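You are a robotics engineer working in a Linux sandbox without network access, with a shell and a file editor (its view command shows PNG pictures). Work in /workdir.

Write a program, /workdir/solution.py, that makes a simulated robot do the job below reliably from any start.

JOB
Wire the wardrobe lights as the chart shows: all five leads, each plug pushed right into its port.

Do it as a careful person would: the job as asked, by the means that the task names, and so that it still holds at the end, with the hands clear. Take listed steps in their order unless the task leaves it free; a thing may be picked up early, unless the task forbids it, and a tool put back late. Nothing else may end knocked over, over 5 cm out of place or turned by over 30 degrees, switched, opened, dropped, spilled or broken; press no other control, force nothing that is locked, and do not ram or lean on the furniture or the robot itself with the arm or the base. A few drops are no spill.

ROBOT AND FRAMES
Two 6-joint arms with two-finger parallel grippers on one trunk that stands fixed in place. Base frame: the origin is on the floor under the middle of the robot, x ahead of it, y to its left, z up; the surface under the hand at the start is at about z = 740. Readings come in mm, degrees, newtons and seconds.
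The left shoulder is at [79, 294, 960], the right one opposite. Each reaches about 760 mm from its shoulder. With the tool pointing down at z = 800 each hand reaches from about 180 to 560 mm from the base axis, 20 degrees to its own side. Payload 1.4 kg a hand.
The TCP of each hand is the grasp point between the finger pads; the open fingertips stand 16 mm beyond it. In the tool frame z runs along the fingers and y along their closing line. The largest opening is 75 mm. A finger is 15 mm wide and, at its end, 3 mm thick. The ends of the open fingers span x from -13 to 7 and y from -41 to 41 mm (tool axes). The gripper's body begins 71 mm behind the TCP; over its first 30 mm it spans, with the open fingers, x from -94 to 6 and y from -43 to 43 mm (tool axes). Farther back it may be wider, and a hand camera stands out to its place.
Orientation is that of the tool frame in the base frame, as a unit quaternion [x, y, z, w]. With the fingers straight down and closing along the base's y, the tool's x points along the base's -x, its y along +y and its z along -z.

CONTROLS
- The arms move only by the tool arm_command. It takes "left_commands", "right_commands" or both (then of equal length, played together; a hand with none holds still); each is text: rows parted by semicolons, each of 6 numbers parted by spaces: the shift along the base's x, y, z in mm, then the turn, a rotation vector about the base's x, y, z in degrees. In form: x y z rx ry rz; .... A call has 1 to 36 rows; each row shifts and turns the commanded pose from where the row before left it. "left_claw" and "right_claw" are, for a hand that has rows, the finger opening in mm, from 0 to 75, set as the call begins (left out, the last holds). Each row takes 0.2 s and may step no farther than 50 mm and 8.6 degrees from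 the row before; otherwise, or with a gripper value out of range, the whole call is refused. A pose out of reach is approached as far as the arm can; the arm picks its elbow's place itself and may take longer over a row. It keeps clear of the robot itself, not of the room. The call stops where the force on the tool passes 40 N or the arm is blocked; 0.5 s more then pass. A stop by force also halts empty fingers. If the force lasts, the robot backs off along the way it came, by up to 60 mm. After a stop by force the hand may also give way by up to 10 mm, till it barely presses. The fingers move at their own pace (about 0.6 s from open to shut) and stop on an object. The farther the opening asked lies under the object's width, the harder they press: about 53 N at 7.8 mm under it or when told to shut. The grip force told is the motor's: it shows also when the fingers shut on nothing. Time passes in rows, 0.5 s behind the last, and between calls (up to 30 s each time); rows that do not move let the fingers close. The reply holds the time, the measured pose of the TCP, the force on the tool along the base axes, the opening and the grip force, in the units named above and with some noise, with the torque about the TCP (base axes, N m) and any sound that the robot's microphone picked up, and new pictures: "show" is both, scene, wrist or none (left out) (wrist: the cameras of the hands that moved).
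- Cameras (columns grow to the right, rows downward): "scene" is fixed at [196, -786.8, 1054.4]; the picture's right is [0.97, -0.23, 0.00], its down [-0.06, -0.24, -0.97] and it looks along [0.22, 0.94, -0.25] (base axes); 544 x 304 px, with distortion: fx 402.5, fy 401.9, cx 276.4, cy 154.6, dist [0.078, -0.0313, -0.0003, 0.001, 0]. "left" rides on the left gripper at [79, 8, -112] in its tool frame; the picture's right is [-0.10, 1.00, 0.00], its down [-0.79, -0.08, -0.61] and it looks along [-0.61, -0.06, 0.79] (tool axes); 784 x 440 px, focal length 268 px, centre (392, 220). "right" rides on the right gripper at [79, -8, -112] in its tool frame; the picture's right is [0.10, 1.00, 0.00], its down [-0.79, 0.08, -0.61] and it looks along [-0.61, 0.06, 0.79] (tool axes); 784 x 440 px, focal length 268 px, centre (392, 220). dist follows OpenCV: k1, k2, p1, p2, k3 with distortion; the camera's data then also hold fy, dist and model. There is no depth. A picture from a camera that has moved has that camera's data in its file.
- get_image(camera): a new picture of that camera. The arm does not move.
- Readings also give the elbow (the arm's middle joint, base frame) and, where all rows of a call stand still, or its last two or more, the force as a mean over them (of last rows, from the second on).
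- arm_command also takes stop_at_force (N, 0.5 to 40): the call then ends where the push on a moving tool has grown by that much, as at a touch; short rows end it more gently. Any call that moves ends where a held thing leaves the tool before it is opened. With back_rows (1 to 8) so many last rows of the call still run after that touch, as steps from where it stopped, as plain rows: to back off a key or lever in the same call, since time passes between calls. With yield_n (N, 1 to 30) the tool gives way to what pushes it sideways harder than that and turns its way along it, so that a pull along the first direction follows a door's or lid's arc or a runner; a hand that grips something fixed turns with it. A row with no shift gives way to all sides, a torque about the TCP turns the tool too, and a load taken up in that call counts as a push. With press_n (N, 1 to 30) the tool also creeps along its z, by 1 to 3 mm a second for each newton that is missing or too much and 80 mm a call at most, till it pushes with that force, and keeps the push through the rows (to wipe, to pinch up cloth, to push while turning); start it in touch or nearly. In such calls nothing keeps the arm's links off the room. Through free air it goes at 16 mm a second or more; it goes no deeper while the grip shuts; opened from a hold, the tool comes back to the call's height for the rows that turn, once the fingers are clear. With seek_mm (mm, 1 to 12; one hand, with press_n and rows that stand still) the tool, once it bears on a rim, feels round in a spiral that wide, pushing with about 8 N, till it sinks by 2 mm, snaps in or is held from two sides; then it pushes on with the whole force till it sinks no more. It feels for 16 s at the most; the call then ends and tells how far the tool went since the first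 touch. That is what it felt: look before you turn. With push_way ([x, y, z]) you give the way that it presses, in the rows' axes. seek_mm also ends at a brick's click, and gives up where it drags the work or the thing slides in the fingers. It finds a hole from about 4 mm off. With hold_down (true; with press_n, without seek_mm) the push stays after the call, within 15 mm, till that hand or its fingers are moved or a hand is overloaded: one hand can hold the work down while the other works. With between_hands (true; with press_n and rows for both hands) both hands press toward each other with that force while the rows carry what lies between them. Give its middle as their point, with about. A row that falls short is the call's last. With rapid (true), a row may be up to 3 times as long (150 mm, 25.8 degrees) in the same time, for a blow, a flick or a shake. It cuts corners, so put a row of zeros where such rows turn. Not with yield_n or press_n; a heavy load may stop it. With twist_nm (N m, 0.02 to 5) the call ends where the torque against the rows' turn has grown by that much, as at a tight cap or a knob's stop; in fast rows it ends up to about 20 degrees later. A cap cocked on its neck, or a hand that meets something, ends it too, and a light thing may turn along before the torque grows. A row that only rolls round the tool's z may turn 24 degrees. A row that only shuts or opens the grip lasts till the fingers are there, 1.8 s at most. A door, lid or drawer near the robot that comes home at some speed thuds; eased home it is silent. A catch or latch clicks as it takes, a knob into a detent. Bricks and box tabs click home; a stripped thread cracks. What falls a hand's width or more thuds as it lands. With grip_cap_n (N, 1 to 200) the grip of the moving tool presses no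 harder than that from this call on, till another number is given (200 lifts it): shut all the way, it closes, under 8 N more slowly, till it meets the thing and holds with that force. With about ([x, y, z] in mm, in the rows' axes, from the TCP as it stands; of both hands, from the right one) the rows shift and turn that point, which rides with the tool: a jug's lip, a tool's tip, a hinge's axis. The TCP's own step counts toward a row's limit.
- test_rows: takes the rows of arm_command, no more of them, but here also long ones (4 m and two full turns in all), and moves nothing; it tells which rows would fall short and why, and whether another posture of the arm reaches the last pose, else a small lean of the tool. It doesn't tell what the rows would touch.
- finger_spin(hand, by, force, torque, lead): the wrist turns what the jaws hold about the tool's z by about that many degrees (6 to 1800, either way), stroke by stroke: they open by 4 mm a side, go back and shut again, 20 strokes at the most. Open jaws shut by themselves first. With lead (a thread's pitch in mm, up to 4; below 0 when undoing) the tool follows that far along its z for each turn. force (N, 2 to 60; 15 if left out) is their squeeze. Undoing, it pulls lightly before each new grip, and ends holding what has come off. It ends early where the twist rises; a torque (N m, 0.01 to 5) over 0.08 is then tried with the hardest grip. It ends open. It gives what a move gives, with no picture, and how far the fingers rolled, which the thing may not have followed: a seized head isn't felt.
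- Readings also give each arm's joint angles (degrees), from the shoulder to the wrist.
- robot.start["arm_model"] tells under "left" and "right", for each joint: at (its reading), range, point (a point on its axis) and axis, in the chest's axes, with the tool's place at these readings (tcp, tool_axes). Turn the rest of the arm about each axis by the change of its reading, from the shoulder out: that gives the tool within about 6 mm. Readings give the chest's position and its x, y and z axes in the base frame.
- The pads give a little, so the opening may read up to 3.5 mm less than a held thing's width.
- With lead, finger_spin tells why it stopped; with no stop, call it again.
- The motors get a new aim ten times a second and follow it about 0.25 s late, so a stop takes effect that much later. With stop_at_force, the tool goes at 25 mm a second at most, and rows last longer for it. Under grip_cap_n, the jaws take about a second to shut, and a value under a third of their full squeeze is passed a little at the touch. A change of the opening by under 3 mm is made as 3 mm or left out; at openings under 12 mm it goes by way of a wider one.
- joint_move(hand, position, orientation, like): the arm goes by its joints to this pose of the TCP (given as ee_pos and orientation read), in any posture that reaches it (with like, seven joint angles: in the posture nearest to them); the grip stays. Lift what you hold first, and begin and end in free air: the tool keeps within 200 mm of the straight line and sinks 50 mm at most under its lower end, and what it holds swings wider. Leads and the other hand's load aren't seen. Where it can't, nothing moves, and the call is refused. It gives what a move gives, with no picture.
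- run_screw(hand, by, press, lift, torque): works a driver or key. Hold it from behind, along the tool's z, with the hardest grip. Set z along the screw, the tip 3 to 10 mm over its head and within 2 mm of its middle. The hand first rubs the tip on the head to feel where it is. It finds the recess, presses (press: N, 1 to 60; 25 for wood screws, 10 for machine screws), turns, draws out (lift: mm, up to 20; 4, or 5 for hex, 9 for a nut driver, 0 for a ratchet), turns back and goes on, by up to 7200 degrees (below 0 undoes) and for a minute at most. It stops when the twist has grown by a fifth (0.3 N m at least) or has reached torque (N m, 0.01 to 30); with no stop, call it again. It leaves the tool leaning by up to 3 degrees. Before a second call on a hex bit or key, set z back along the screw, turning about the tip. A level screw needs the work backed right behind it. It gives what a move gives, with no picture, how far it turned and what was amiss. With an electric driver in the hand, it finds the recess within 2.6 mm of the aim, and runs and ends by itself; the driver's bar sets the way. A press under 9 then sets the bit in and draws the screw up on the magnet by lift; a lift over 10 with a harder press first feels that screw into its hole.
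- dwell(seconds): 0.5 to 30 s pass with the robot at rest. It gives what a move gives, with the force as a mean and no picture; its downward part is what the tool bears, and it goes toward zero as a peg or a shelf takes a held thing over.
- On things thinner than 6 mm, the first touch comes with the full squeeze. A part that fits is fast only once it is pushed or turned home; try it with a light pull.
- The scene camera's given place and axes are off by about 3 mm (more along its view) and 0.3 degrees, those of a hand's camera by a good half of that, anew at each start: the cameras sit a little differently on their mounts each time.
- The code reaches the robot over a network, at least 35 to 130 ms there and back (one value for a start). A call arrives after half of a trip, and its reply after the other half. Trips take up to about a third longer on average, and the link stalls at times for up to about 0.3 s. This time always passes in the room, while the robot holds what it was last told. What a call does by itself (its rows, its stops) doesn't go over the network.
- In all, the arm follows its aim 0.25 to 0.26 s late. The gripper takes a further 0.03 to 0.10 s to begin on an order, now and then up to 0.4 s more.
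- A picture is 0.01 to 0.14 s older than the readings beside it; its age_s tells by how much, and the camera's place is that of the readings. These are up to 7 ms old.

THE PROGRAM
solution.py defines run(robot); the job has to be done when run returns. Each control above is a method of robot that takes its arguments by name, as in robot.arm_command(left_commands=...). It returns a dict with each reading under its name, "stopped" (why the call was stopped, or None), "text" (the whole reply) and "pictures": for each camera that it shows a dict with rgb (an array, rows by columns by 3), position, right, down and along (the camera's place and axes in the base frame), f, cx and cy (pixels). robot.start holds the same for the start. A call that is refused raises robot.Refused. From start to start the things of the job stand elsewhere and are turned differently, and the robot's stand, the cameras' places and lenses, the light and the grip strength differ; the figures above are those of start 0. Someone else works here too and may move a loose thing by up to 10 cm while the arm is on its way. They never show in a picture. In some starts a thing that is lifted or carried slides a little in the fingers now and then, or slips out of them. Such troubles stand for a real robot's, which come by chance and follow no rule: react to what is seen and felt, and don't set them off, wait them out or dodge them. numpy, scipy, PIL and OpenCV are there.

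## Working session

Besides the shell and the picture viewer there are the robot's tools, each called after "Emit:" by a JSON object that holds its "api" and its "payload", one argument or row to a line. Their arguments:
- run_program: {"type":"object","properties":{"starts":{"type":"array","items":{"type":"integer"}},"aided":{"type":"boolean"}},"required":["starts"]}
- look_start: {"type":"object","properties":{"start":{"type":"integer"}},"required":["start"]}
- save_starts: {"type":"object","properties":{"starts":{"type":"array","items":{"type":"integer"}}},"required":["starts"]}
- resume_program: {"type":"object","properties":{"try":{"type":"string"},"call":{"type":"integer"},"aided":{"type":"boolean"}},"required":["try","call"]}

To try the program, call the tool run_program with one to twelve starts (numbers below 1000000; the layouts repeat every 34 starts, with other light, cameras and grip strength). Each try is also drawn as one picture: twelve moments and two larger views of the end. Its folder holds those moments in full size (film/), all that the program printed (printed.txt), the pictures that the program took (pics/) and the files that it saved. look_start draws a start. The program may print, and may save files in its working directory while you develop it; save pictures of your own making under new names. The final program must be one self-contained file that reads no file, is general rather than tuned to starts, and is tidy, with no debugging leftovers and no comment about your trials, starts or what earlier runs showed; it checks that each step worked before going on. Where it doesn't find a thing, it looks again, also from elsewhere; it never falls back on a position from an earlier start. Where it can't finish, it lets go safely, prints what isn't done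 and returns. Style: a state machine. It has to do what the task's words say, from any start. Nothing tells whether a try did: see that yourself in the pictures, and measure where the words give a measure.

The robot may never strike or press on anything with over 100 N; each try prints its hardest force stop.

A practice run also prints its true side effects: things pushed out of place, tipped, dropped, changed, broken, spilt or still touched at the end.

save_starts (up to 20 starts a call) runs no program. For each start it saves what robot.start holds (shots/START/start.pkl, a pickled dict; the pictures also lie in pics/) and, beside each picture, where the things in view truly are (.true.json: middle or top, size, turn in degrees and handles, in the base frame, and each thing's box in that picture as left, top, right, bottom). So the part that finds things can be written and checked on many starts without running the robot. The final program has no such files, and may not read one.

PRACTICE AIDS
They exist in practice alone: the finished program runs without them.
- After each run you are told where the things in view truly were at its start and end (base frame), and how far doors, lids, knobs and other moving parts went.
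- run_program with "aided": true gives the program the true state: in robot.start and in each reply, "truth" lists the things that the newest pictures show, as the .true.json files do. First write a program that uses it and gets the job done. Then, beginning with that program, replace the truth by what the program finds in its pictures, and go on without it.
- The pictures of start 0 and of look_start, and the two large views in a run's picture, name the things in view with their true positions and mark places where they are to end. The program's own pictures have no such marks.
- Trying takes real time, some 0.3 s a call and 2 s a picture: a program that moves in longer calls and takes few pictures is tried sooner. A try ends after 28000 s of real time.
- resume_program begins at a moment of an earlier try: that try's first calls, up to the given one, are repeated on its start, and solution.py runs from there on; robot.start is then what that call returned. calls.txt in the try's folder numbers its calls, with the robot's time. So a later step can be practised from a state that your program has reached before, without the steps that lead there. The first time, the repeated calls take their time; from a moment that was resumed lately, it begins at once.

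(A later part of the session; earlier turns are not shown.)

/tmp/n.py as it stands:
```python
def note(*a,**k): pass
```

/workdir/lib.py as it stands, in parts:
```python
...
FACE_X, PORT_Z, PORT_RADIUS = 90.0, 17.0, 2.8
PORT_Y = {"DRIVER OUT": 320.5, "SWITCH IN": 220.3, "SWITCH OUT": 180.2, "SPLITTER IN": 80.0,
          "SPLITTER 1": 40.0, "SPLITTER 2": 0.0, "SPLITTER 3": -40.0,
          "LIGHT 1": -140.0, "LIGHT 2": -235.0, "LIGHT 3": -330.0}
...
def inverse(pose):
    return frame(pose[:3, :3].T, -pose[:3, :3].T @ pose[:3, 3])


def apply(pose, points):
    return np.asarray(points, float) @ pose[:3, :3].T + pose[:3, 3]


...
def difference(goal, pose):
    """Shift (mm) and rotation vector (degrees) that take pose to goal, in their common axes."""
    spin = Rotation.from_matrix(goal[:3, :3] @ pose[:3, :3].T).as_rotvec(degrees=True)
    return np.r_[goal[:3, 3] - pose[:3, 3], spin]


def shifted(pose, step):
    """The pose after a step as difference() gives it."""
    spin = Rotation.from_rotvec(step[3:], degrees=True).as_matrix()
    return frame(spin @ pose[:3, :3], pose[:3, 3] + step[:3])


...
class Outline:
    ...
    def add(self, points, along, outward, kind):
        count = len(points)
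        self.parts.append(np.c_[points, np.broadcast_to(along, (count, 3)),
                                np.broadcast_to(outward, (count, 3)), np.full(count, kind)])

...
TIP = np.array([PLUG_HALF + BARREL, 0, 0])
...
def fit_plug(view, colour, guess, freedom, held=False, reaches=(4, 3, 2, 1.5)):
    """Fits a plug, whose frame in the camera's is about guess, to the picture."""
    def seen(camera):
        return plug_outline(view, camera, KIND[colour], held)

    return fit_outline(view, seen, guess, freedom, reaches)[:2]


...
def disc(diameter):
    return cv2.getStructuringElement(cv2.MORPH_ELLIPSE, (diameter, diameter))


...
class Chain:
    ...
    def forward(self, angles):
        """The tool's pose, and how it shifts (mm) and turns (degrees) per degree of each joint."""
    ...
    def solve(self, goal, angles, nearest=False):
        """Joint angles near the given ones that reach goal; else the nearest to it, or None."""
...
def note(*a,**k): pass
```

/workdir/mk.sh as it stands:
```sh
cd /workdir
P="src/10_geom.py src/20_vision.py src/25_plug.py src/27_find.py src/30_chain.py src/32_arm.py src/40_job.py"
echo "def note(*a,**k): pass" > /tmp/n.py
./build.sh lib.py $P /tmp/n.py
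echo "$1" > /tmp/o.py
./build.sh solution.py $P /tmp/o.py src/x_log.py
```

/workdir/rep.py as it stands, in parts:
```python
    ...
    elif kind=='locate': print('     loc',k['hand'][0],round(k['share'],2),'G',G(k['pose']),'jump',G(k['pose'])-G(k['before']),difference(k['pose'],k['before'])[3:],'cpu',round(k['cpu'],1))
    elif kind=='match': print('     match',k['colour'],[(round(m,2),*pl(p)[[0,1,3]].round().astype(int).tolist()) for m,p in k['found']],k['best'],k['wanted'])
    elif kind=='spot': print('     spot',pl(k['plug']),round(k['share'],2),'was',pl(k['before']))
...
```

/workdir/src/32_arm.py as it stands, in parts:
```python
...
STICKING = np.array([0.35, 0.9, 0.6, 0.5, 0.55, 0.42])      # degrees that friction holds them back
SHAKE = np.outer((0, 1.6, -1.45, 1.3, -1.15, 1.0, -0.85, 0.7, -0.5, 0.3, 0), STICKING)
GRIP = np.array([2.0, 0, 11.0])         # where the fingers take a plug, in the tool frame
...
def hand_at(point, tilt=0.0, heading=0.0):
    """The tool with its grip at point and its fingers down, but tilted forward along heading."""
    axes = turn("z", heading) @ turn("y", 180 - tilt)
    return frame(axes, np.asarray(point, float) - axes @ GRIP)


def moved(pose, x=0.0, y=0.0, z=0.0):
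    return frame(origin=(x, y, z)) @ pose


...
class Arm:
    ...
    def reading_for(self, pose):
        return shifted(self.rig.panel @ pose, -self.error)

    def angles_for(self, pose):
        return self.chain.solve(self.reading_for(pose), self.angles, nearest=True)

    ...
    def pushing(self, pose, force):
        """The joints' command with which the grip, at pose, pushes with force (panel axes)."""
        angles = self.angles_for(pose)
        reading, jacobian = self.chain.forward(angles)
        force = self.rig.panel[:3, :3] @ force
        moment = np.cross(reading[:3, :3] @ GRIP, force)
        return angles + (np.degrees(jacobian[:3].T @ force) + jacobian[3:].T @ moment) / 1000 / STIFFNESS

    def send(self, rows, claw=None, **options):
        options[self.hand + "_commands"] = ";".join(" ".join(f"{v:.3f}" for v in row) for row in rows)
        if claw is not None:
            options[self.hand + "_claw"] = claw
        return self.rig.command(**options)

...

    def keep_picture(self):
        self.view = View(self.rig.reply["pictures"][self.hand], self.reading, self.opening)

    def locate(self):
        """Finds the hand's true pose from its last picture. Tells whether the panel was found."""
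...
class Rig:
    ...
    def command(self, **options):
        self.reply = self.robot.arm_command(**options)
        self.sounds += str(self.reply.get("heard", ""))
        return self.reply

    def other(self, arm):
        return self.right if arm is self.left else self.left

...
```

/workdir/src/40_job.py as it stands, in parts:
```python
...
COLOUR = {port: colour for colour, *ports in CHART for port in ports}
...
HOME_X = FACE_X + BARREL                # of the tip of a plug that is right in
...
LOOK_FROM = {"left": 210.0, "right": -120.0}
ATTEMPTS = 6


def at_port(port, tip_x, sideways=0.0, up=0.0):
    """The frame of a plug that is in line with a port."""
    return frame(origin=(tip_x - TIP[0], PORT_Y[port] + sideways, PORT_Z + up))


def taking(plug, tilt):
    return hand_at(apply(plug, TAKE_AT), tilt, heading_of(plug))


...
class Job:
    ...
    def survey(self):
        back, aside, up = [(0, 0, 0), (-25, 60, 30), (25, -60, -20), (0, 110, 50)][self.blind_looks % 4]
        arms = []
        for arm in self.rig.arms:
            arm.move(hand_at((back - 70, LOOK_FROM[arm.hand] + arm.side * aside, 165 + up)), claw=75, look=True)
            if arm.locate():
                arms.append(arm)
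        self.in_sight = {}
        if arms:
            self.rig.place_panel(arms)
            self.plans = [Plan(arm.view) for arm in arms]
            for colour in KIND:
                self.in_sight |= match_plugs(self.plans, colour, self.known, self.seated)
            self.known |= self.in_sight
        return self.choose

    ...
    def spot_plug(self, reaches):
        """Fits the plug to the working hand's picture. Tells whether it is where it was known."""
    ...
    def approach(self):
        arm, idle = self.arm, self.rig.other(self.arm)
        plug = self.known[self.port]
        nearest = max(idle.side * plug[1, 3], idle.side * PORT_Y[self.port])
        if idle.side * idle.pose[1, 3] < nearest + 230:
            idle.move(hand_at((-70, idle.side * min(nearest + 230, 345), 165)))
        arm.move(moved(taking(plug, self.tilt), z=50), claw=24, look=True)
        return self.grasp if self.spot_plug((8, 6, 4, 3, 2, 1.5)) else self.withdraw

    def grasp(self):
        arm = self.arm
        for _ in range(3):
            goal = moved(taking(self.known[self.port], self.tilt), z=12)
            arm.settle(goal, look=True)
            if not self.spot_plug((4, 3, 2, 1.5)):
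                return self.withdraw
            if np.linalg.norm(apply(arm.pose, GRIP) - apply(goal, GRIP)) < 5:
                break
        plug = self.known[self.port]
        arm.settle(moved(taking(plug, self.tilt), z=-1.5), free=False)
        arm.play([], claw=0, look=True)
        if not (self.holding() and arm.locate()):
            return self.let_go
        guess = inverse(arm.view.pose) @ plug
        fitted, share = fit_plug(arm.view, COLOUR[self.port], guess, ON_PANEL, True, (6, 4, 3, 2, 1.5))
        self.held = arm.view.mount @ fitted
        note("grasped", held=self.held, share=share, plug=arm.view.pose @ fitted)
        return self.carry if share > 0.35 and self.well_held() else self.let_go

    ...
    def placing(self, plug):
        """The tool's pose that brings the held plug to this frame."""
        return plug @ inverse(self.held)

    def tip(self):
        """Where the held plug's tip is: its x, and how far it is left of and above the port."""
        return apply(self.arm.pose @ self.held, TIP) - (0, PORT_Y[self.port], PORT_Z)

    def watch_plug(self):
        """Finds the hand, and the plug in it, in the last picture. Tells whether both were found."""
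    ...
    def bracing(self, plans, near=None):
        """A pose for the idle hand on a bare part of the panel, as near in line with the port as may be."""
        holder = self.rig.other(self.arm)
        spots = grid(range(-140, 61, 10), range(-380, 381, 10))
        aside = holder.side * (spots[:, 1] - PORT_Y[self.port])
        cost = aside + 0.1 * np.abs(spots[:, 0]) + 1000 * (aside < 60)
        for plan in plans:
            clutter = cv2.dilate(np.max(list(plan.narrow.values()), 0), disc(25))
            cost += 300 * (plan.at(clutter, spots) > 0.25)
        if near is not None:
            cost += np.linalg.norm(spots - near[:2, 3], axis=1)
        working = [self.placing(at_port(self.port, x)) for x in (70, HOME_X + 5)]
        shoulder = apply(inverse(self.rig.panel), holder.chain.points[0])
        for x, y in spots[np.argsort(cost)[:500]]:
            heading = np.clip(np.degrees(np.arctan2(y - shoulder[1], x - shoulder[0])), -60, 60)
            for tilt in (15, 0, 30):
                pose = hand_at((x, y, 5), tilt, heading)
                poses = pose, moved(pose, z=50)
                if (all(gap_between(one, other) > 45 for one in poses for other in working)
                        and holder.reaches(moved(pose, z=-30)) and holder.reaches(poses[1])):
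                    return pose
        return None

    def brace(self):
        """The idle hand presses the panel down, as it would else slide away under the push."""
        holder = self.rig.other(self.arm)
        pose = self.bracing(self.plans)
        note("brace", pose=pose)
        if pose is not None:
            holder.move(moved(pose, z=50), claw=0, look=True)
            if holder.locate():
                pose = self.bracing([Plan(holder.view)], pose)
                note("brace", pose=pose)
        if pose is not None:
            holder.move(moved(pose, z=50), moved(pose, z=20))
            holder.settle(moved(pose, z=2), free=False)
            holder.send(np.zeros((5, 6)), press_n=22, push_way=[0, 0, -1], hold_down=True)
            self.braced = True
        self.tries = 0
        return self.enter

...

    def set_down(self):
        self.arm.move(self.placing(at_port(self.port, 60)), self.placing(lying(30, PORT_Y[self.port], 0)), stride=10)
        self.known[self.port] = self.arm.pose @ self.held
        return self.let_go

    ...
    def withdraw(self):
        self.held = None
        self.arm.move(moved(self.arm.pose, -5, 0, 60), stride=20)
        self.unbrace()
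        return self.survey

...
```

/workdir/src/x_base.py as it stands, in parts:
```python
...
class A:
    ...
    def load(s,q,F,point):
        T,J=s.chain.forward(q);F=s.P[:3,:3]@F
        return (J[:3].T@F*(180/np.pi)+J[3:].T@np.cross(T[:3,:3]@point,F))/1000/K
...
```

```bash
cd /workdir && python3 - <<'E'
import pickle,numpy as np
L=pickle.load(open('runs/011_start0/log.pkl','rb'))
t0=None
for kind,n,k in L:
    if kind=='call' and n:
        r=k['reply']
        t0=t0 or k['real']
        tr=[t for t in r.get('truth',[]) if 'panel' in t['name']]
        print(n,round(k['real']-t0,1),r.get('t'),r.get('right_ee_pos'),r.get('right_force'),[ (t['centre'],t.get('turn')) for t in tr])
        if n in (12,40,41): print(r['text'][:1500] if n!=41 else r)
E
```

```text
1 0.0 3.1 [261.2, -77.0, 1010.3] [-0.1, 0.3, -0.5] [([347.0, 26.0, 763.0], None)]
2 3.0 4.8 [275.1, -81.0, 932.0] [0.7, 1.1, 0.1] [([347.0, 26.0, 763.0], None)]
3 10.7 9.8 [272.5, -149.2, 930.8] [1.7, 1.6, 0.3] [([347.0, 26.0, 763.0], None)]
4 15.8 11.8 [272.5, -149.3, 930.7] [1.6, 2.2, 0.9] [([347.0, 26.0, 763.0], None)]
5 24.1 17.4 [272.4, -149.5, 930.6] [0.8, 1.9, 0.7] [([347.0, 26.0, 763.0], None)]
6 32.1 22.5 [272.4, -149.7, 930.5] [0.6, 1.3, 0.5] [([347.0, 26.0, 763.0], None)]
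7 37.6 24.1 [272.1, -149.6, 930.4] [1.0, 1.2, 0.4] [([347.0, 26.0, 763.0], None)]
8 46.7 26.8 [272.1, -149.7, 930.4] [0.7, 1.6, 0.9] [([347.0, 26.0, 763.0], None)]
9 54.9 29.7 [305.0, -77.4, 822.5] [-0.1, -0.3, 0.2] [([347.0, 26.0, 763.0], None)]
10 59.5 31.5 [302.7, -70.0, 802.5] [0.0, 0.2, 1.3] [([347.0, 26.0, 763.0], None)]
11 71.4 36.9 [299.0, -70.5, 779.4] [0.1, -1.3, 0.4] [([347.0, 26.0, 763.0], None)]
12 76.4 38.5 [303.7, -66.3, 777.3] [-9.0, -7.3, 26.8] [([347.0, 26.0, 763.0], None)]
t: 38.5
left_ee_pos: [383.9, 63.6, 797.4]
left_orientation: [0.011, 0.985, 0.002, 0.172]
left_force: [-1.6, 0.7, 0.3]
left_mean force: [-1.81, 1.25, 0.05]
left_torque: [-0.06, 0.0, -0.04]
left_grip_width: 9.6
left_gripper_force: 52.5
left_joint angles: [37.5, 32.4, 0.0, 105.9, 25.7, 101.9, 34.6]
left_elbow: [187.8, 202.1, 1182.8]
right_ee_pos: [303.7, -66.3, 777.3]
right_orientation: [-0.337, 0.893, 0.119, 0.273]
right_force: [-9.0, -7.3, 26.8]
right_mean force: [-5.55, -5.17, 17.23]
right_still pressing with: 22
right_torque: [-0.21, 0.18, -0.03]
right_grip_width: 0.0
right_gripper_force: 38.4
right_joint angles: [43.3, 17.6, 0.0, 143.2, -15.5, 89.5, 2.0]
right_elbow: [132.7, -231.0, 1211.8]
right joints allow a turn about the tool's z of: [20.0, -120.0]
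chest position: [-0.6, -0.2, 960.0]
chest axes: [[1.0, 0.0, 0.0004], [0.0, 1.0, 0.0001], [-0.0004, -0.0001, 1.0]]
13 94.9 43.9 [303.8, -66.1, 777.5] [-7.0, -8.0, 23.9] [([347.0, 26.0, 763.0], None)]
14 113.3 49.2 [303.9, -66.0, 777.5] [-8.3, -6.6, 23.3] [([347.0, 26.0, 763.0], None)]
15 130.0 54.5 [304.0, -65.9, 777.6] [-7.1, -6.7, 23.3] [([347.0, 26.0, 763.0], None)]
16 147.8 59.8 [304.0, -65.8, 777.6] [-7.9, -6.7, 22.8] [([347.0, 26.0, 763.0], None)]
17 170.7 67.7 [304.4, -65.4, 777.8] [-7.2, -7.1, 21.4] [([347.0, 26.0, 763.0], None)]
18 193.1 75.6 [305.4, -64.7, 777.8] [-7.8, -7.6, 22.4] [([348.0, 26.0, 763.0], None)]
19 200.5 77.4 [305.4, -64.7, 777.8] [-8.0, -6.5, 22.4] [([348.0, 26.0, 763.0], None)]
20 204.1 78.8 [305.4, -64.7, 777.8] [-7.5, -6.5, 22.9] [([348.0, 26.0, 763.0], None)]
21 207.9 80.3 [305.4, -64.7, 777.8] [-7.4, -6.9, 22.2] [([348.0, 26.0, 763.0], None)]
22 213.3 82.0 [305.4, -64.7, 777.8] [-6.7, -6.3, 22.3] [([348.0, 26.0, 763.0], None)]
23 217.8 83.7 [305.7, -64.6, 777.7] [-6.8, -5.7, 21.4] [([348.0, 26.0, 763.0], None)]
24 221.3 86.1 [298.2, -72.1, 842.9] [0.3, -0.6, -2.2] [([348.0, 26.0, 763.0], None)]
25 224.9 88.3 [298.3, -71.9, 843.1] [0.4, 0.3, -1.3] [([348.0, 26.0, 763.0], None)]
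26 229.8 91.2 [266.9, -82.2, 919.0] [-1.7, -0.7, -0.7] [([348.0, 26.0, 763.0], None)]
27 237.3 95.9 [269.5, -116.6, 909.3] [1.1, 2.0, 0.1] [([348.0, 26.0, 763.0], None)]
28 241.6 97.7 [269.4, -116.6, 909.3] [0.9, 1.3, 0.3] [([348.0, 26.0, 763.0], None)]
29 248.2 103.3 [269.2, -116.8, 909.2] [1.4, 1.3, 1.2] [([348.0, 26.0, 763.0], None)]
30 257.6 108.4 [269.1, -117.0, 909.2] [1.1, 1.1, 0.5] [([348.0, 26.0, 763.0], None)]
31 261.7 110.0 [269.1, -117.0, 909.2] [2.2, 0.9, 0.0] [([348.0, 26.0, 763.0], None)]
32 271.3 112.7 [269.1, -117.1, 909.1] [1.4, 1.6, 0.0] [([348.0, 26.0, 763.0], None)]
33 279.8 115.8 [314.0, -43.1, 804.7] [0.8, 0.3, 1.8] [([348.0, 26.0, 763.0], None)]
34 284.3 117.5 [308.1, -35.5, 782.2] [0.7, -0.5, 1.5] [([348.0, 26.0, 763.0], None)]
35 301.1 123.1 [309.6, -32.5, 778.2] [-4.1, -5.5, 17.0] [([348.0, 26.0, 763.0], None)]
36 306.1 124.8 [309.7, -32.5, 777.4] [-7.3, -7.9, 24.1] [([348.0, 26.0, 763.0], None)]
37 327.2 130.2 [309.9, -32.5, 777.5] [-7.5, -7.0, 22.9] [([348.0, 26.0, 763.0], None)]
38 352.5 138.1 [310.1, -32.3, 777.5] [-7.1, -7.2, 23.0] [([348.0, 26.0, 763.0], None)]
39 356.5 138.8 [310.1, -32.3, 777.5] [-7.1, -7.6, 23.2] [([348.0, 26.0, 763.0], None)]
40 371.5 142.9 [314.6, -30.8, 779.5] [-0.6, -2.0, 1.9] [([353.0, 27.0, 763.0], None)]
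t: 142.9
left_ee_pos: [424.9, 106.7, 784.6]
left_orientation: [0.007, 0.985, 0.001, 0.171]
left_force: [-0.4, -0.7, -3.5]
left_torque: [0.02, 0.05, -0.01]
left_grip_width: 9.3
left_gripper_force: 53.0
left_joint angles: [29.0, 35.6, 0.0, 104.0, 23.0, 99.4, 26.8]
left_elbow: [212.2, 216.0, 1175.0]
right_ee_pos: [314.6, -30.8, 779.5]
right_orientation: [-0.366, 0.883, 0.115, 0.27]
right_force: [-0.6, -2.0, 1.9]
right_torque: [-0.01, 0.02, 0.01]
right_grip_width: 0.0
right_gripper_force: 0.1
right_joint angles: [46.7, 22.2, 0.0, 134.4, -10.7, 90.6, 1.5]
right_elbow: [142.0, -213.2, 1204.0]
left joints allow a turn about the tool's z of: [150.0, -90.0]
chest position: [-0.0, -0.1, 960.0]
chest axes: [[1.0, 0.0, -0.0001], [0.0, 1.0, 0.0], [0.0001, 0.0, 1.0]]
heard: snap
stops so far: 1, the hardest at 40 N
stopped in row 17 (right hand): the force on the tool passed its limit at 40 N (the readings are from after the stop); the commanded pose is now the measured one
41 372.7 None None None [([353.0, 27.0, 763.0], None)]
{'stopped': None, 'text': 'taken', 'taken': '', 'truth': [{'name': 'red light lead', 'centre': [308.0, 352.0, 758.0], 'corners': [[365.0, 391.0, 760.0], [276.0, 382.0, 757.0], [281.0, 322.0, 757.0], [365.0, 311.0, 760.0]], 'top_z': 760.0}, {'name': 'red barrel plug', 'centre': [386.0, 391.0, 761.0], 'size': [11.0, 11.0, 45.0], 'yaw': -91.0, 'tilt': 90, 'foot_top_z': [755.0, 766.0]}, {'name': 'red barrel plug', 'centre': [385.0, 311.0, 761.0], 'size': [11.0, 11.0, 45.0], 'yaw': -90.0, 'tilt': 90, 'foot_top_z': [755.0, 766.0]}, {'name': 'black light lead', 'centre': [338.0, 153.0, 762.0], 'corners': [[366.0, 236.0, 760.0], [305.0, 181.0, 757.0], [327.0, 109.0, 763.0], [409.0, 106.0, 774.0]], 'top_z': 774.0}, {'name': 'black barrel plug', 'centre': [381.0, 249.0,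 761.0], 'size': [11.0, 11.0, 45.0], 'yaw': -48.0, 'tilt': 90, 'foot_top_z': [755.0, 766.0]}, {'name': 'black barrel plug', 'centre': [429.0, 106.0, 773.0], 'size': [11.0, 11.0, 45.0], 'yaw': -90.0, 'tilt': 89, 'foot_top_z': [767.0, 779.0]}, {'name': 'white light lead', 'centre': [302.0, 44.0, 760.0], 'corners': [[408.0, 66.0, 773.0], [248.0, 73.0, 757.0], [244.0, 8.0, 757.0], [362.0, 14.0, 760.0]], 'top_z': 773.0}, {'name': 'white barrel plug', 'centre': [429.0, 66.0, 773.0], 'size': [11.0, 11.0, 45.0], 'yaw': -91.0, 'tilt': 90, 'foot_top_z': [767.0, 779.0]}, {'name': 'white barrel plug', 'centre': [381.0, 21.0, 761.0], 'size': [11.0, 11.0, 45.0], 'yaw': -69.0, 'tilt': 90, 'foot_top_z': [755.0, 766.0]}, {'name': 'white light lead', 'centre': [275.0, -83.0, 757.0], 'corners': [[361.0, -22.0, 760.0], [226.0, -46.0, 757.0], [222.0, -120.0, 757.0], [359.0, -146.0, 760.0]], 'top_z': 760.0}, {'name': 'white barrel plug', 'centre': [381.0, -22.0, 761.0], 'size': [11.0, 11.0, 45.0], 'yaw': -91.0, 'tilt': 90, 'foot_top_z': [755.0, 766.0]}, {'name': 'white barrel plug', 'centre': [380.0, -146.0, 761.0], 'size': [11.0, 11.0, 45.0], 'yaw': -91.0, 'tilt': 90, 'foot_top_z': [755.0, 766.0]}, {'name': 'white light lead', 'centre': [273.0, -253.0, 757.0], 'corners': [[359.0, -192.0, 760.0], [223.0, -216.0, 757.0], [219.0, -290.0, 757.0], [357.0, -316.0, 760.0]], 'top_z': 760.0}, {'name': 'white barrel plug', 'centre': [379.0, -192.0, 761.0], 'size': [11.0, 11.0, 45.0], 'yaw': -91.0, 'tilt': 90, 'foot_top_z': [755.0, 766.0]}, {'name': 'white barrel plug', 'centre': [377.0, -316.0, 761.0], 'size': [11.0, 11.0, 45.0], 'yaw': -91.0, 'tilt': 90, 'foot_top_z': [755.0, 766.0]}, {'name': 'wardrobe light panel', 'centre': [353.0, 27.0, 763.0], 'size': [800.0, 320.0, 47.0], 'yaw': -91.0, 'tilt':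 0, 'foot_top_z': [740.0, 787.0]}], 'pictures': {'left': {'position': array([313.2, 115.9, 864.2]), 'right': array([0.1047, 0.9938, 0.039 ]), 'down': array([ 0.5349, -0.0893,  0.8402]), 'along': array([ 0.8384, -0.0671, -0.5409]), 'f': 267.9, 'cx': 392.0, 'cy': 220.0, 'age_s': 0.053}}}
```

View /workdir/runs/011_start0/film.png

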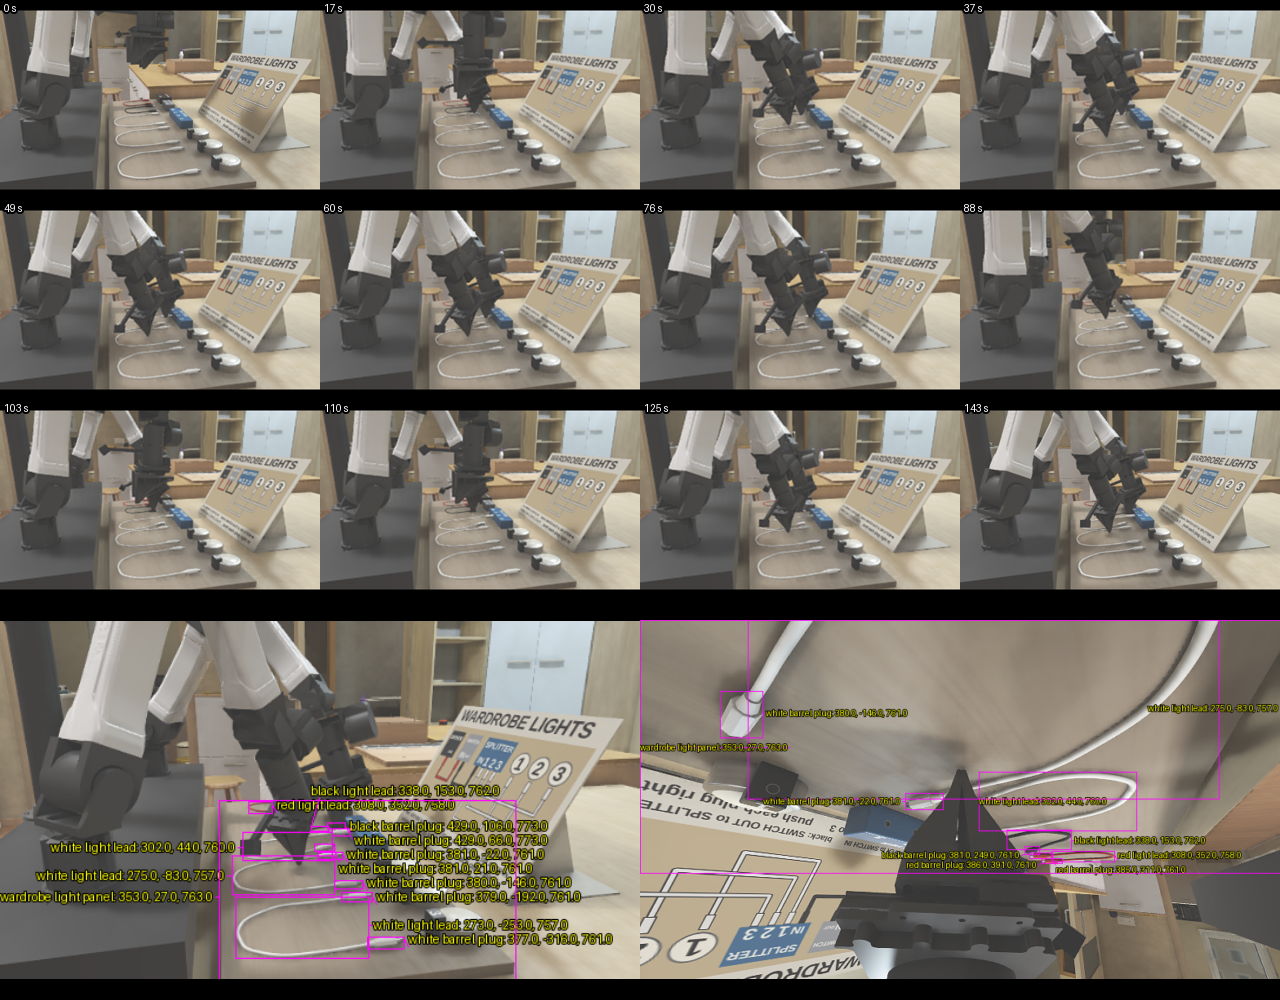

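```bash
cd /workdir && python3 - <<'E'
s=open('src/32_arm.py').read()
a=s.index("    def send(self");b=s.index("    def keep_picture")
s=s[:a]+'''    def send(self, rows, claw, look):
        """One call of arm_command. Tells whether all rows ran."""
        options = {self.hand + "_commands": ";".join(" ".join(f"{v:.3f}" for v in row) for row in rows)}
        if claw is not None:
            options[self.hand + "_claw"] = claw
        reply = self.rig.command(show="wrist" if look else "none", **options)
        return not reply["stopped"] and "out of reach" not in reply["text"]

    def play(self, readings, stride=45.0, claw=None, look=False):
        """Moves through these readings and rests. Tells whether nothing cut the move short."""
        rows = []
        for reading in readings:
            step = difference(reading, self.aim)
            count = int(max(np.linalg.norm(step[:3]) / stride, np.linalg.norm(step[3:]) / 8)) + 1
            rows += [step / count] * count
            self.aim = reading
        rows += [np.zeros(6)] * (2 if rows else 4)
        done = all(self.send(rows[i:i + 36], claw, look and i + 36 >= len(rows)) for i in range(0, len(rows), 36))
        if not done:
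            self.aim = self.reading
            self.send(np.zeros((2, 6)), claw, look)
        if look:
            self.keep_picture()
        return done

    def move(self, *poses, **options):
        """Moves through poses, the last of them in free air."""
        done = self.play([self.reading_for(pose) for pose in poses], **options)
        if np.linalg.norm(difference(self.aim, self.reading) * (1, 1, 1, 3, 3, 3)) > 15:
            self.aim = self.reading
        return done

    def drive(self, *postures, **options):
        return self.play([self.chain.forward(angles)[0] for angles in postures], **options)

    def ramp(self, angles, rows):
        """Postures that lead from the present command to these angles."""
        return np.linspace(self.chain.solve(self.aim, self.angles, nearest=True), angles, rows + 1)[1:]

    def settle(self, pose, **options):
        """Moves a short way to a pose and shakes the joints' friction off."""
        angles = self.angles_for(pose)
        return self.drive(*self.ramp(angles, 3), *(angles + SHAKE), **options)

'''+s[b:]
s=s.replace("np.outer((0, 1.6,","np.outer((1.6,")
open('src/32_arm.py','w').write(s)
s=open('src/40_job.py').read()
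s=s.replace("hand_at((back - 70, LOOK_FROM[arm.hand] + arm.side * aside, 165 + up)), claw=75","hand_at((back - 63, LOOK_FROM[arm.hand] + arm.side * aside, 182 + up)), claw=0")
s=s.replace("hand_at((-70, idle.side * min(nearest + 230, 345), 165))","hand_at((-63, idle.side * min(nearest + 230, 345), 182))")
s=s.replace('''        for _ in range(3):
            goal = moved(taking(self.known[self.port], self.tilt), z=12)
            arm.settle(goal, look=True)
            if not self.spot_plug((4, 3, 2, 1.5)):
                return self.withdraw
            if np.linalg.norm(apply(arm.pose, GRIP) - apply(goal, GRIP)) < 5:
                break
        plug = self.known[self.port]
        arm.settle(moved(taking(plug, self.tilt), z=-1.5), free=False)
''','''        arm.move(moved(taking(self.known[self.port], self.tilt), z=14), stride=15, look=True)
        if not self.spot_plug((4, 3, 2, 1.5)):
            return self.withdraw
        plug = self.known[self.port]
        arm.settle(moved(taking(plug, self.tilt), z=-1.5))
''')
s=s.replace("disc(25))\n            cost","disc(31))\n            cost")
a=s.index("            holder.move(moved(pose, z=50), moved(pose, z=20))");b=s.index("    def set_down")
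s=s[:a]+'''            holder.move(moved(pose, z=50), moved(pose, z=12), stride=20)
            holder.drive(*holder.ramp(holder.pushing(pose, HOLD_DOWN), 6))
            self.braced = True
        self.tries = 0
        return self.enter

    def unbrace(self):
        holder = self.rig.other(self.arm)
        if self.braced:
            holder.move(holder.pose, moved(holder.pose, z=70), stride=25)
            self.braced = False

    def enter(self):
        arm = self.arm
        offset = [(0, 0), (0, 2), (0, -2), (2, 0), (-2, 0)][self.tries]
        arm.settle(self.placing(at_port(self.port, 82, *offset)), look=True)
        arm.aim = shifted(arm.aim, 0.3 * difference(arm.reading, arm.aim))
        if not self.watch_plug():
            return self.let_go
        touch = arm.pushing(self.placing(at_port(self.port, FACE_X + 1, *offset)), (3.5, 0, 0))
        inside = arm.pushing(self.placing(at_port(self.port, FACE_X + 5)), (11, 0, 0))
        self.rig.sounds = ""
        arm.drive(*arm.ramp(touch, 3), *(touch + SHAKE[2:]), *np.linspace(touch, inside, 5)[1:], look=True)
        if not self.watch_plug():
            return self.let_go
        if self.tip()[0] > FACE_X + 2.5:
            return self.push
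        self.tries += 1
        return self.enter if self.tries < 5 else self.set_down

    def push(self):
        arm = self.arm
        for force in (21, 25, 29):
            home = self.placing(at_port(self.port, HOME_X))
            hard, easy = arm.pushing(home, (force, 0, 0)), arm.angles_for(home)
            arm.drive(*arm.ramp(hard, 7), *np.linspace(hard, easy, 6), look=True)
            if not self.watch_plug():
                return self.let_go
            if "snap" in self.rig.sounds:
                break
        return self.release

    def release(self):
        arm = self.arm
        arm.play([], claw=24)
        arm.move(moved(arm.pose, -4, 0, 35), stride=12, look=True)
        arm.locate()
        guess = inverse(arm.view.pose) @ at_port(self.port, HOME_X)
        fitted, share = fit_plug(arm.view, COLOUR[self.port], guess, np.diag([3, 0.5, 0.3, 0, 0.02, 0.03]))
        note("released", tip=apply(arm.view.pose @ fitted, TIP) - (0, PORT_Y[self.port], PORT_Z), share=share, sounds=self.rig.sounds)
        self.seated.add(self.port)
        return self.withdraw

'''+s[b:]
s=s.replace("ATTEMPTS = 6\n","HOLD_DOWN = (-5, 0, -17)                # N, on the panel by the idle hand\nATTEMPTS = 6\n")
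s=s.replace('''        self.arm.move(moved(self.arm.pose, -5, 0, 60), stride=20)
''','''        height = apply(self.arm.pose, GRIP)[2]
        if height < 40:
            self.arm.move(moved(self.arm.pose, -5, 0, 60 - height), stride=20)
''')
open('src/40_job.py','w').write(s)
s=open('rep.py').read()
s=s.replace("(round(m,2),","(int(m*100),")
open('rep.py','w').write(s)
E
sh mk.sh "LIMIT=10;MAXCALLS=260" && python3 -c "import solution"
```

```text
(no output)
```

Emit:
{"api": "run_program", "payload": {
  "starts": [0,14,1],
  "aided": true
}}

```text
start 0: the program ran to its end; ended at 524 s after 203 calls; force stops 2, the hardest at 40 N; side effects: none; picture: runs/012_start0/film.png
truly, at the start (base frame, mm): red light lead middle [302.0, 351.0, 758.0]; red barrel plug middle [379.0, 390.0, 760.0], turned -90.0 degrees; red barrel plug middle [379.0, 310.0, 760.0], turned -90.0 degrees; black light lead middle [301.0, 231.0, 758.0]; black barrel plug middle [379.0, 270.0, 760.0], turned -90.0 degrees; black barrel plug middle [378.0, 190.0, 760.0], turned -90.0 degrees; white light lead middle [272.0, 86.0, 757.0]; white barrel plug middle [378.0, 147.0, 760.0], turned -90.0 degrees; white barrel plug middle [377.0, 23.0, 760.0], turned -90.0 degrees; white light lead middle [271.0, -84.0, 757.0]; white barrel plug middle [377.0, -23.0, 760.0], turned -90.0 degrees; white barrel plug middle [376.0, -147.0, 760.0], turned -90.0 degrees; white light lead middle [270.0, -254.0, 757.0]; white barrel plug middle [376.0, -193.0, 760.0], turned -90.0 degrees; white barrel plug middle [375.0, -317.0, 760.0], turned -90.0 degrees; wardrobe light panel middle [347.0, 26.0, 763.0], turned -90.0 degrees
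truly, at the end (base frame, mm): red light lead middle [365.0, 296.0, 764.0]; red barrel plug middle [442.0, 345.0, 773.0], turned -91.0 degrees; red barrel plug middle [441.0, 245.0, 773.0], turned -91.0 degrees; black light lead middle [363.0, 155.0, 765.0]; black barrel plug middle [440.0, 204.0, 773.0], turned -90.0 degrees; black barrel plug middle [439.0, 105.0, 773.0], turned -91.0 degrees; white light lead middle [337.0, -8.0, 764.0]; white barrel plug middle [437.0, 65.0, 773.0], turned -91.0 degrees; white barrel plug middle [433.0, -115.0, 773.0], turned -91.0 degrees; white light lead middle [344.0, -88.0, 762.0]; white barrel plug middle [437.0, 24.0, 773.0], turned -90.0 degrees; white barrel plug middle [435.0, -210.0, 772.0], turned -91.0 degrees; white light lead middle [357.0, -158.0, 766.0]; white barrel plug middle [437.0, -16.0, 773.0], turned -89.0 degrees; white barrel plug middle [433.0, -304.0, 773.0], turned -93.0 degrees; wardrobe light panel middle [363.0, 26.0, 763.0], turned -91.0 degrees

start 14: the program ran to its end; ended at 705 s after 275 calls; force stops 2, the hardest at 40 N; side effects: none; picture: runs/012_start14/film.png
truly, at the start (base frame, mm): red light lead middle [411.0, 154.0, 758.0]; red barrel plug middle [488.0, 194.0, 760.0], turned -90.0 degrees; red barrel plug middle [489.0, 114.0, 760.0], turned -90.0 degrees; black light lead middle [412.0, 34.0, 758.0]; black barrel plug middle [489.0, 74.0, 760.0], turned -90.0 degrees; black barrel plug middle [490.0, -6.0, 760.0], turned -90.0 degrees; white light lead middle [385.0, -111.0, 757.0]; white barrel plug middle [490.0, -49.0, 760.0], turned -90.0 degrees; white barrel plug middle [491.0, -173.0, 760.0], turned -90.0 degrees; white light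 lead middle [386.0, -281.0, 757.0]; white barrel plug middle [491.0, -219.0, 760.0], turned -90.0 degrees; white barrel plug middle [492.0, -343.0, 760.0], turned -90.0 degrees; white light lead middle [387.0, -451.0, 757.0]; white barrel plug middle [492.0, -389.0, 760.0], turned -90.0 degrees; white barrel plug middle [493.0, -513.0, 760.0], turned -90.0 degrees; wardrobe light panel middle [460.0, -171.0, 763.0], turned -90.0 degrees
truly, at the end (base frame, mm): red light lead middle [548.0, 180.0, 762.0]; red barrel plug middle [614.0, 208.0, 761.0], turned -102.0 degrees; red barrel plug middle [636.0, 145.0, 773.0], turned -96.0 degrees; black light lead middle [539.0, -35.0, 764.0]; black barrel plug middle [620.0, 6.0, 773.0], turned -96.0 degrees; black barrel plug middle [609.0, -93.0, 773.0], turned -97.0 degrees; white light lead middle [495.0, -210.0, 764.0]; white barrel plug middle [605.0, -133.0, 773.0], turned -96.0 degrees; white barrel plug middle [585.0, -312.0, 773.0], turned -97.0 degrees; white light lead middle [470.0, -229.0, 760.0]; white barrel plug middle [600.0, -173.0, 773.0], turned -96.0 degrees; white barrel plug middle [533.0, -345.0, 761.0], turned -117.0 degrees; white light lead middle [451.0, -310.0, 759.0]; white barrel plug middle [556.0, -212.0, 761.0], turned -83.0 degrees; white barrel plug middle [517.0, -464.0, 761.0], turned -146.0 degrees; wardrobe light panel middle [526.0, -164.0, 763.0], turned -96.0 degrees

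start 1: the program ran to its end; ended at 586 s after 225 calls; force stops 2, the hardest at 40 N; side effects: none; picture: runs/012_start1/film.png
truly, at the start (base frame, mm): red light lead middle [390.0, 314.0, 758.0]; red barrel plug middle [467.0, 355.0, 760.0], turned -89.0 degrees; red barrel plug middle [468.0, 275.0, 760.0], turned -89.0 degrees; black light lead middle [391.0, 194.0, 758.0]; black barrel plug middle [468.0, 235.0, 760.0], turned -89.0 degrees; black barrel plug middle [469.0, 155.0, 760.0], turned -89.0 degrees; white light lead middle [365.0, 48.0, 757.0]; white barrel plug middle [470.0, 112.0, 760.0], turned -89.0 degrees; white barrel plug middle [471.0, -12.0, 760.0], turned -89.0 degrees; white light lead middle [367.0, -122.0, 757.0]; white barrel plug middle [472.0, -58.0, 760.0], turned -89.0 degrees; white barrel plug middle [473.0, -182.0, 760.0], turned -89.0 degrees; white light lead middle [369.0, -292.0, 757.0]; white barrel plug middle [473.0, -228.0, 760.0], turned -89.0 degrees; white barrel plug middle [475.0, -352.0, 760.0], turned -89.0 degrees; wardrobe light panel middle [441.0, -11.0, 763.0], turned -89.0 degrees
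truly, at the end (base frame, mm): red light lead middle [554.0, 241.0, 777.0]; red barrel plug middle [621.0, 298.0, 773.0], turned -97.0 degrees; red barrel plug middle [635.0, 208.0, 792.0], turned -79.0 degrees; black light lead middle [523.0, 118.0, 764.0]; black barrel plug middle [605.0, 159.0, 773.0], turned -96.0 degrees; black barrel plug middle [593.0, 60.0, 773.0], turned -97.0 degrees; white light lead middle [478.0, -58.0, 763.0]; white barrel plug middle [588.0, 20.0, 773.0], turned -96.0 degrees; white barrel plug middle [569.0, -159.0, 773.0], turned -97.0 degrees; white light lead middle [480.0, -123.0, 763.0]; white barrel plug middle [585.0, -20.0, 773.0], turned -96.0 degrees; white barrel plug middle [558.0, -253.0, 773.0], turned -97.0 degrees; white light lead middle [487.0, -194.0, 767.0]; white barrel plug middle [580.0, -60.0, 773.0], turned -96.0 degrees; white barrel plug middle [547.0, -347.0, 773.0], turned -97.0 degrees; wardrobe light panel middle [510.0, -11.0, 763.0], turned -97.0 degrees
```

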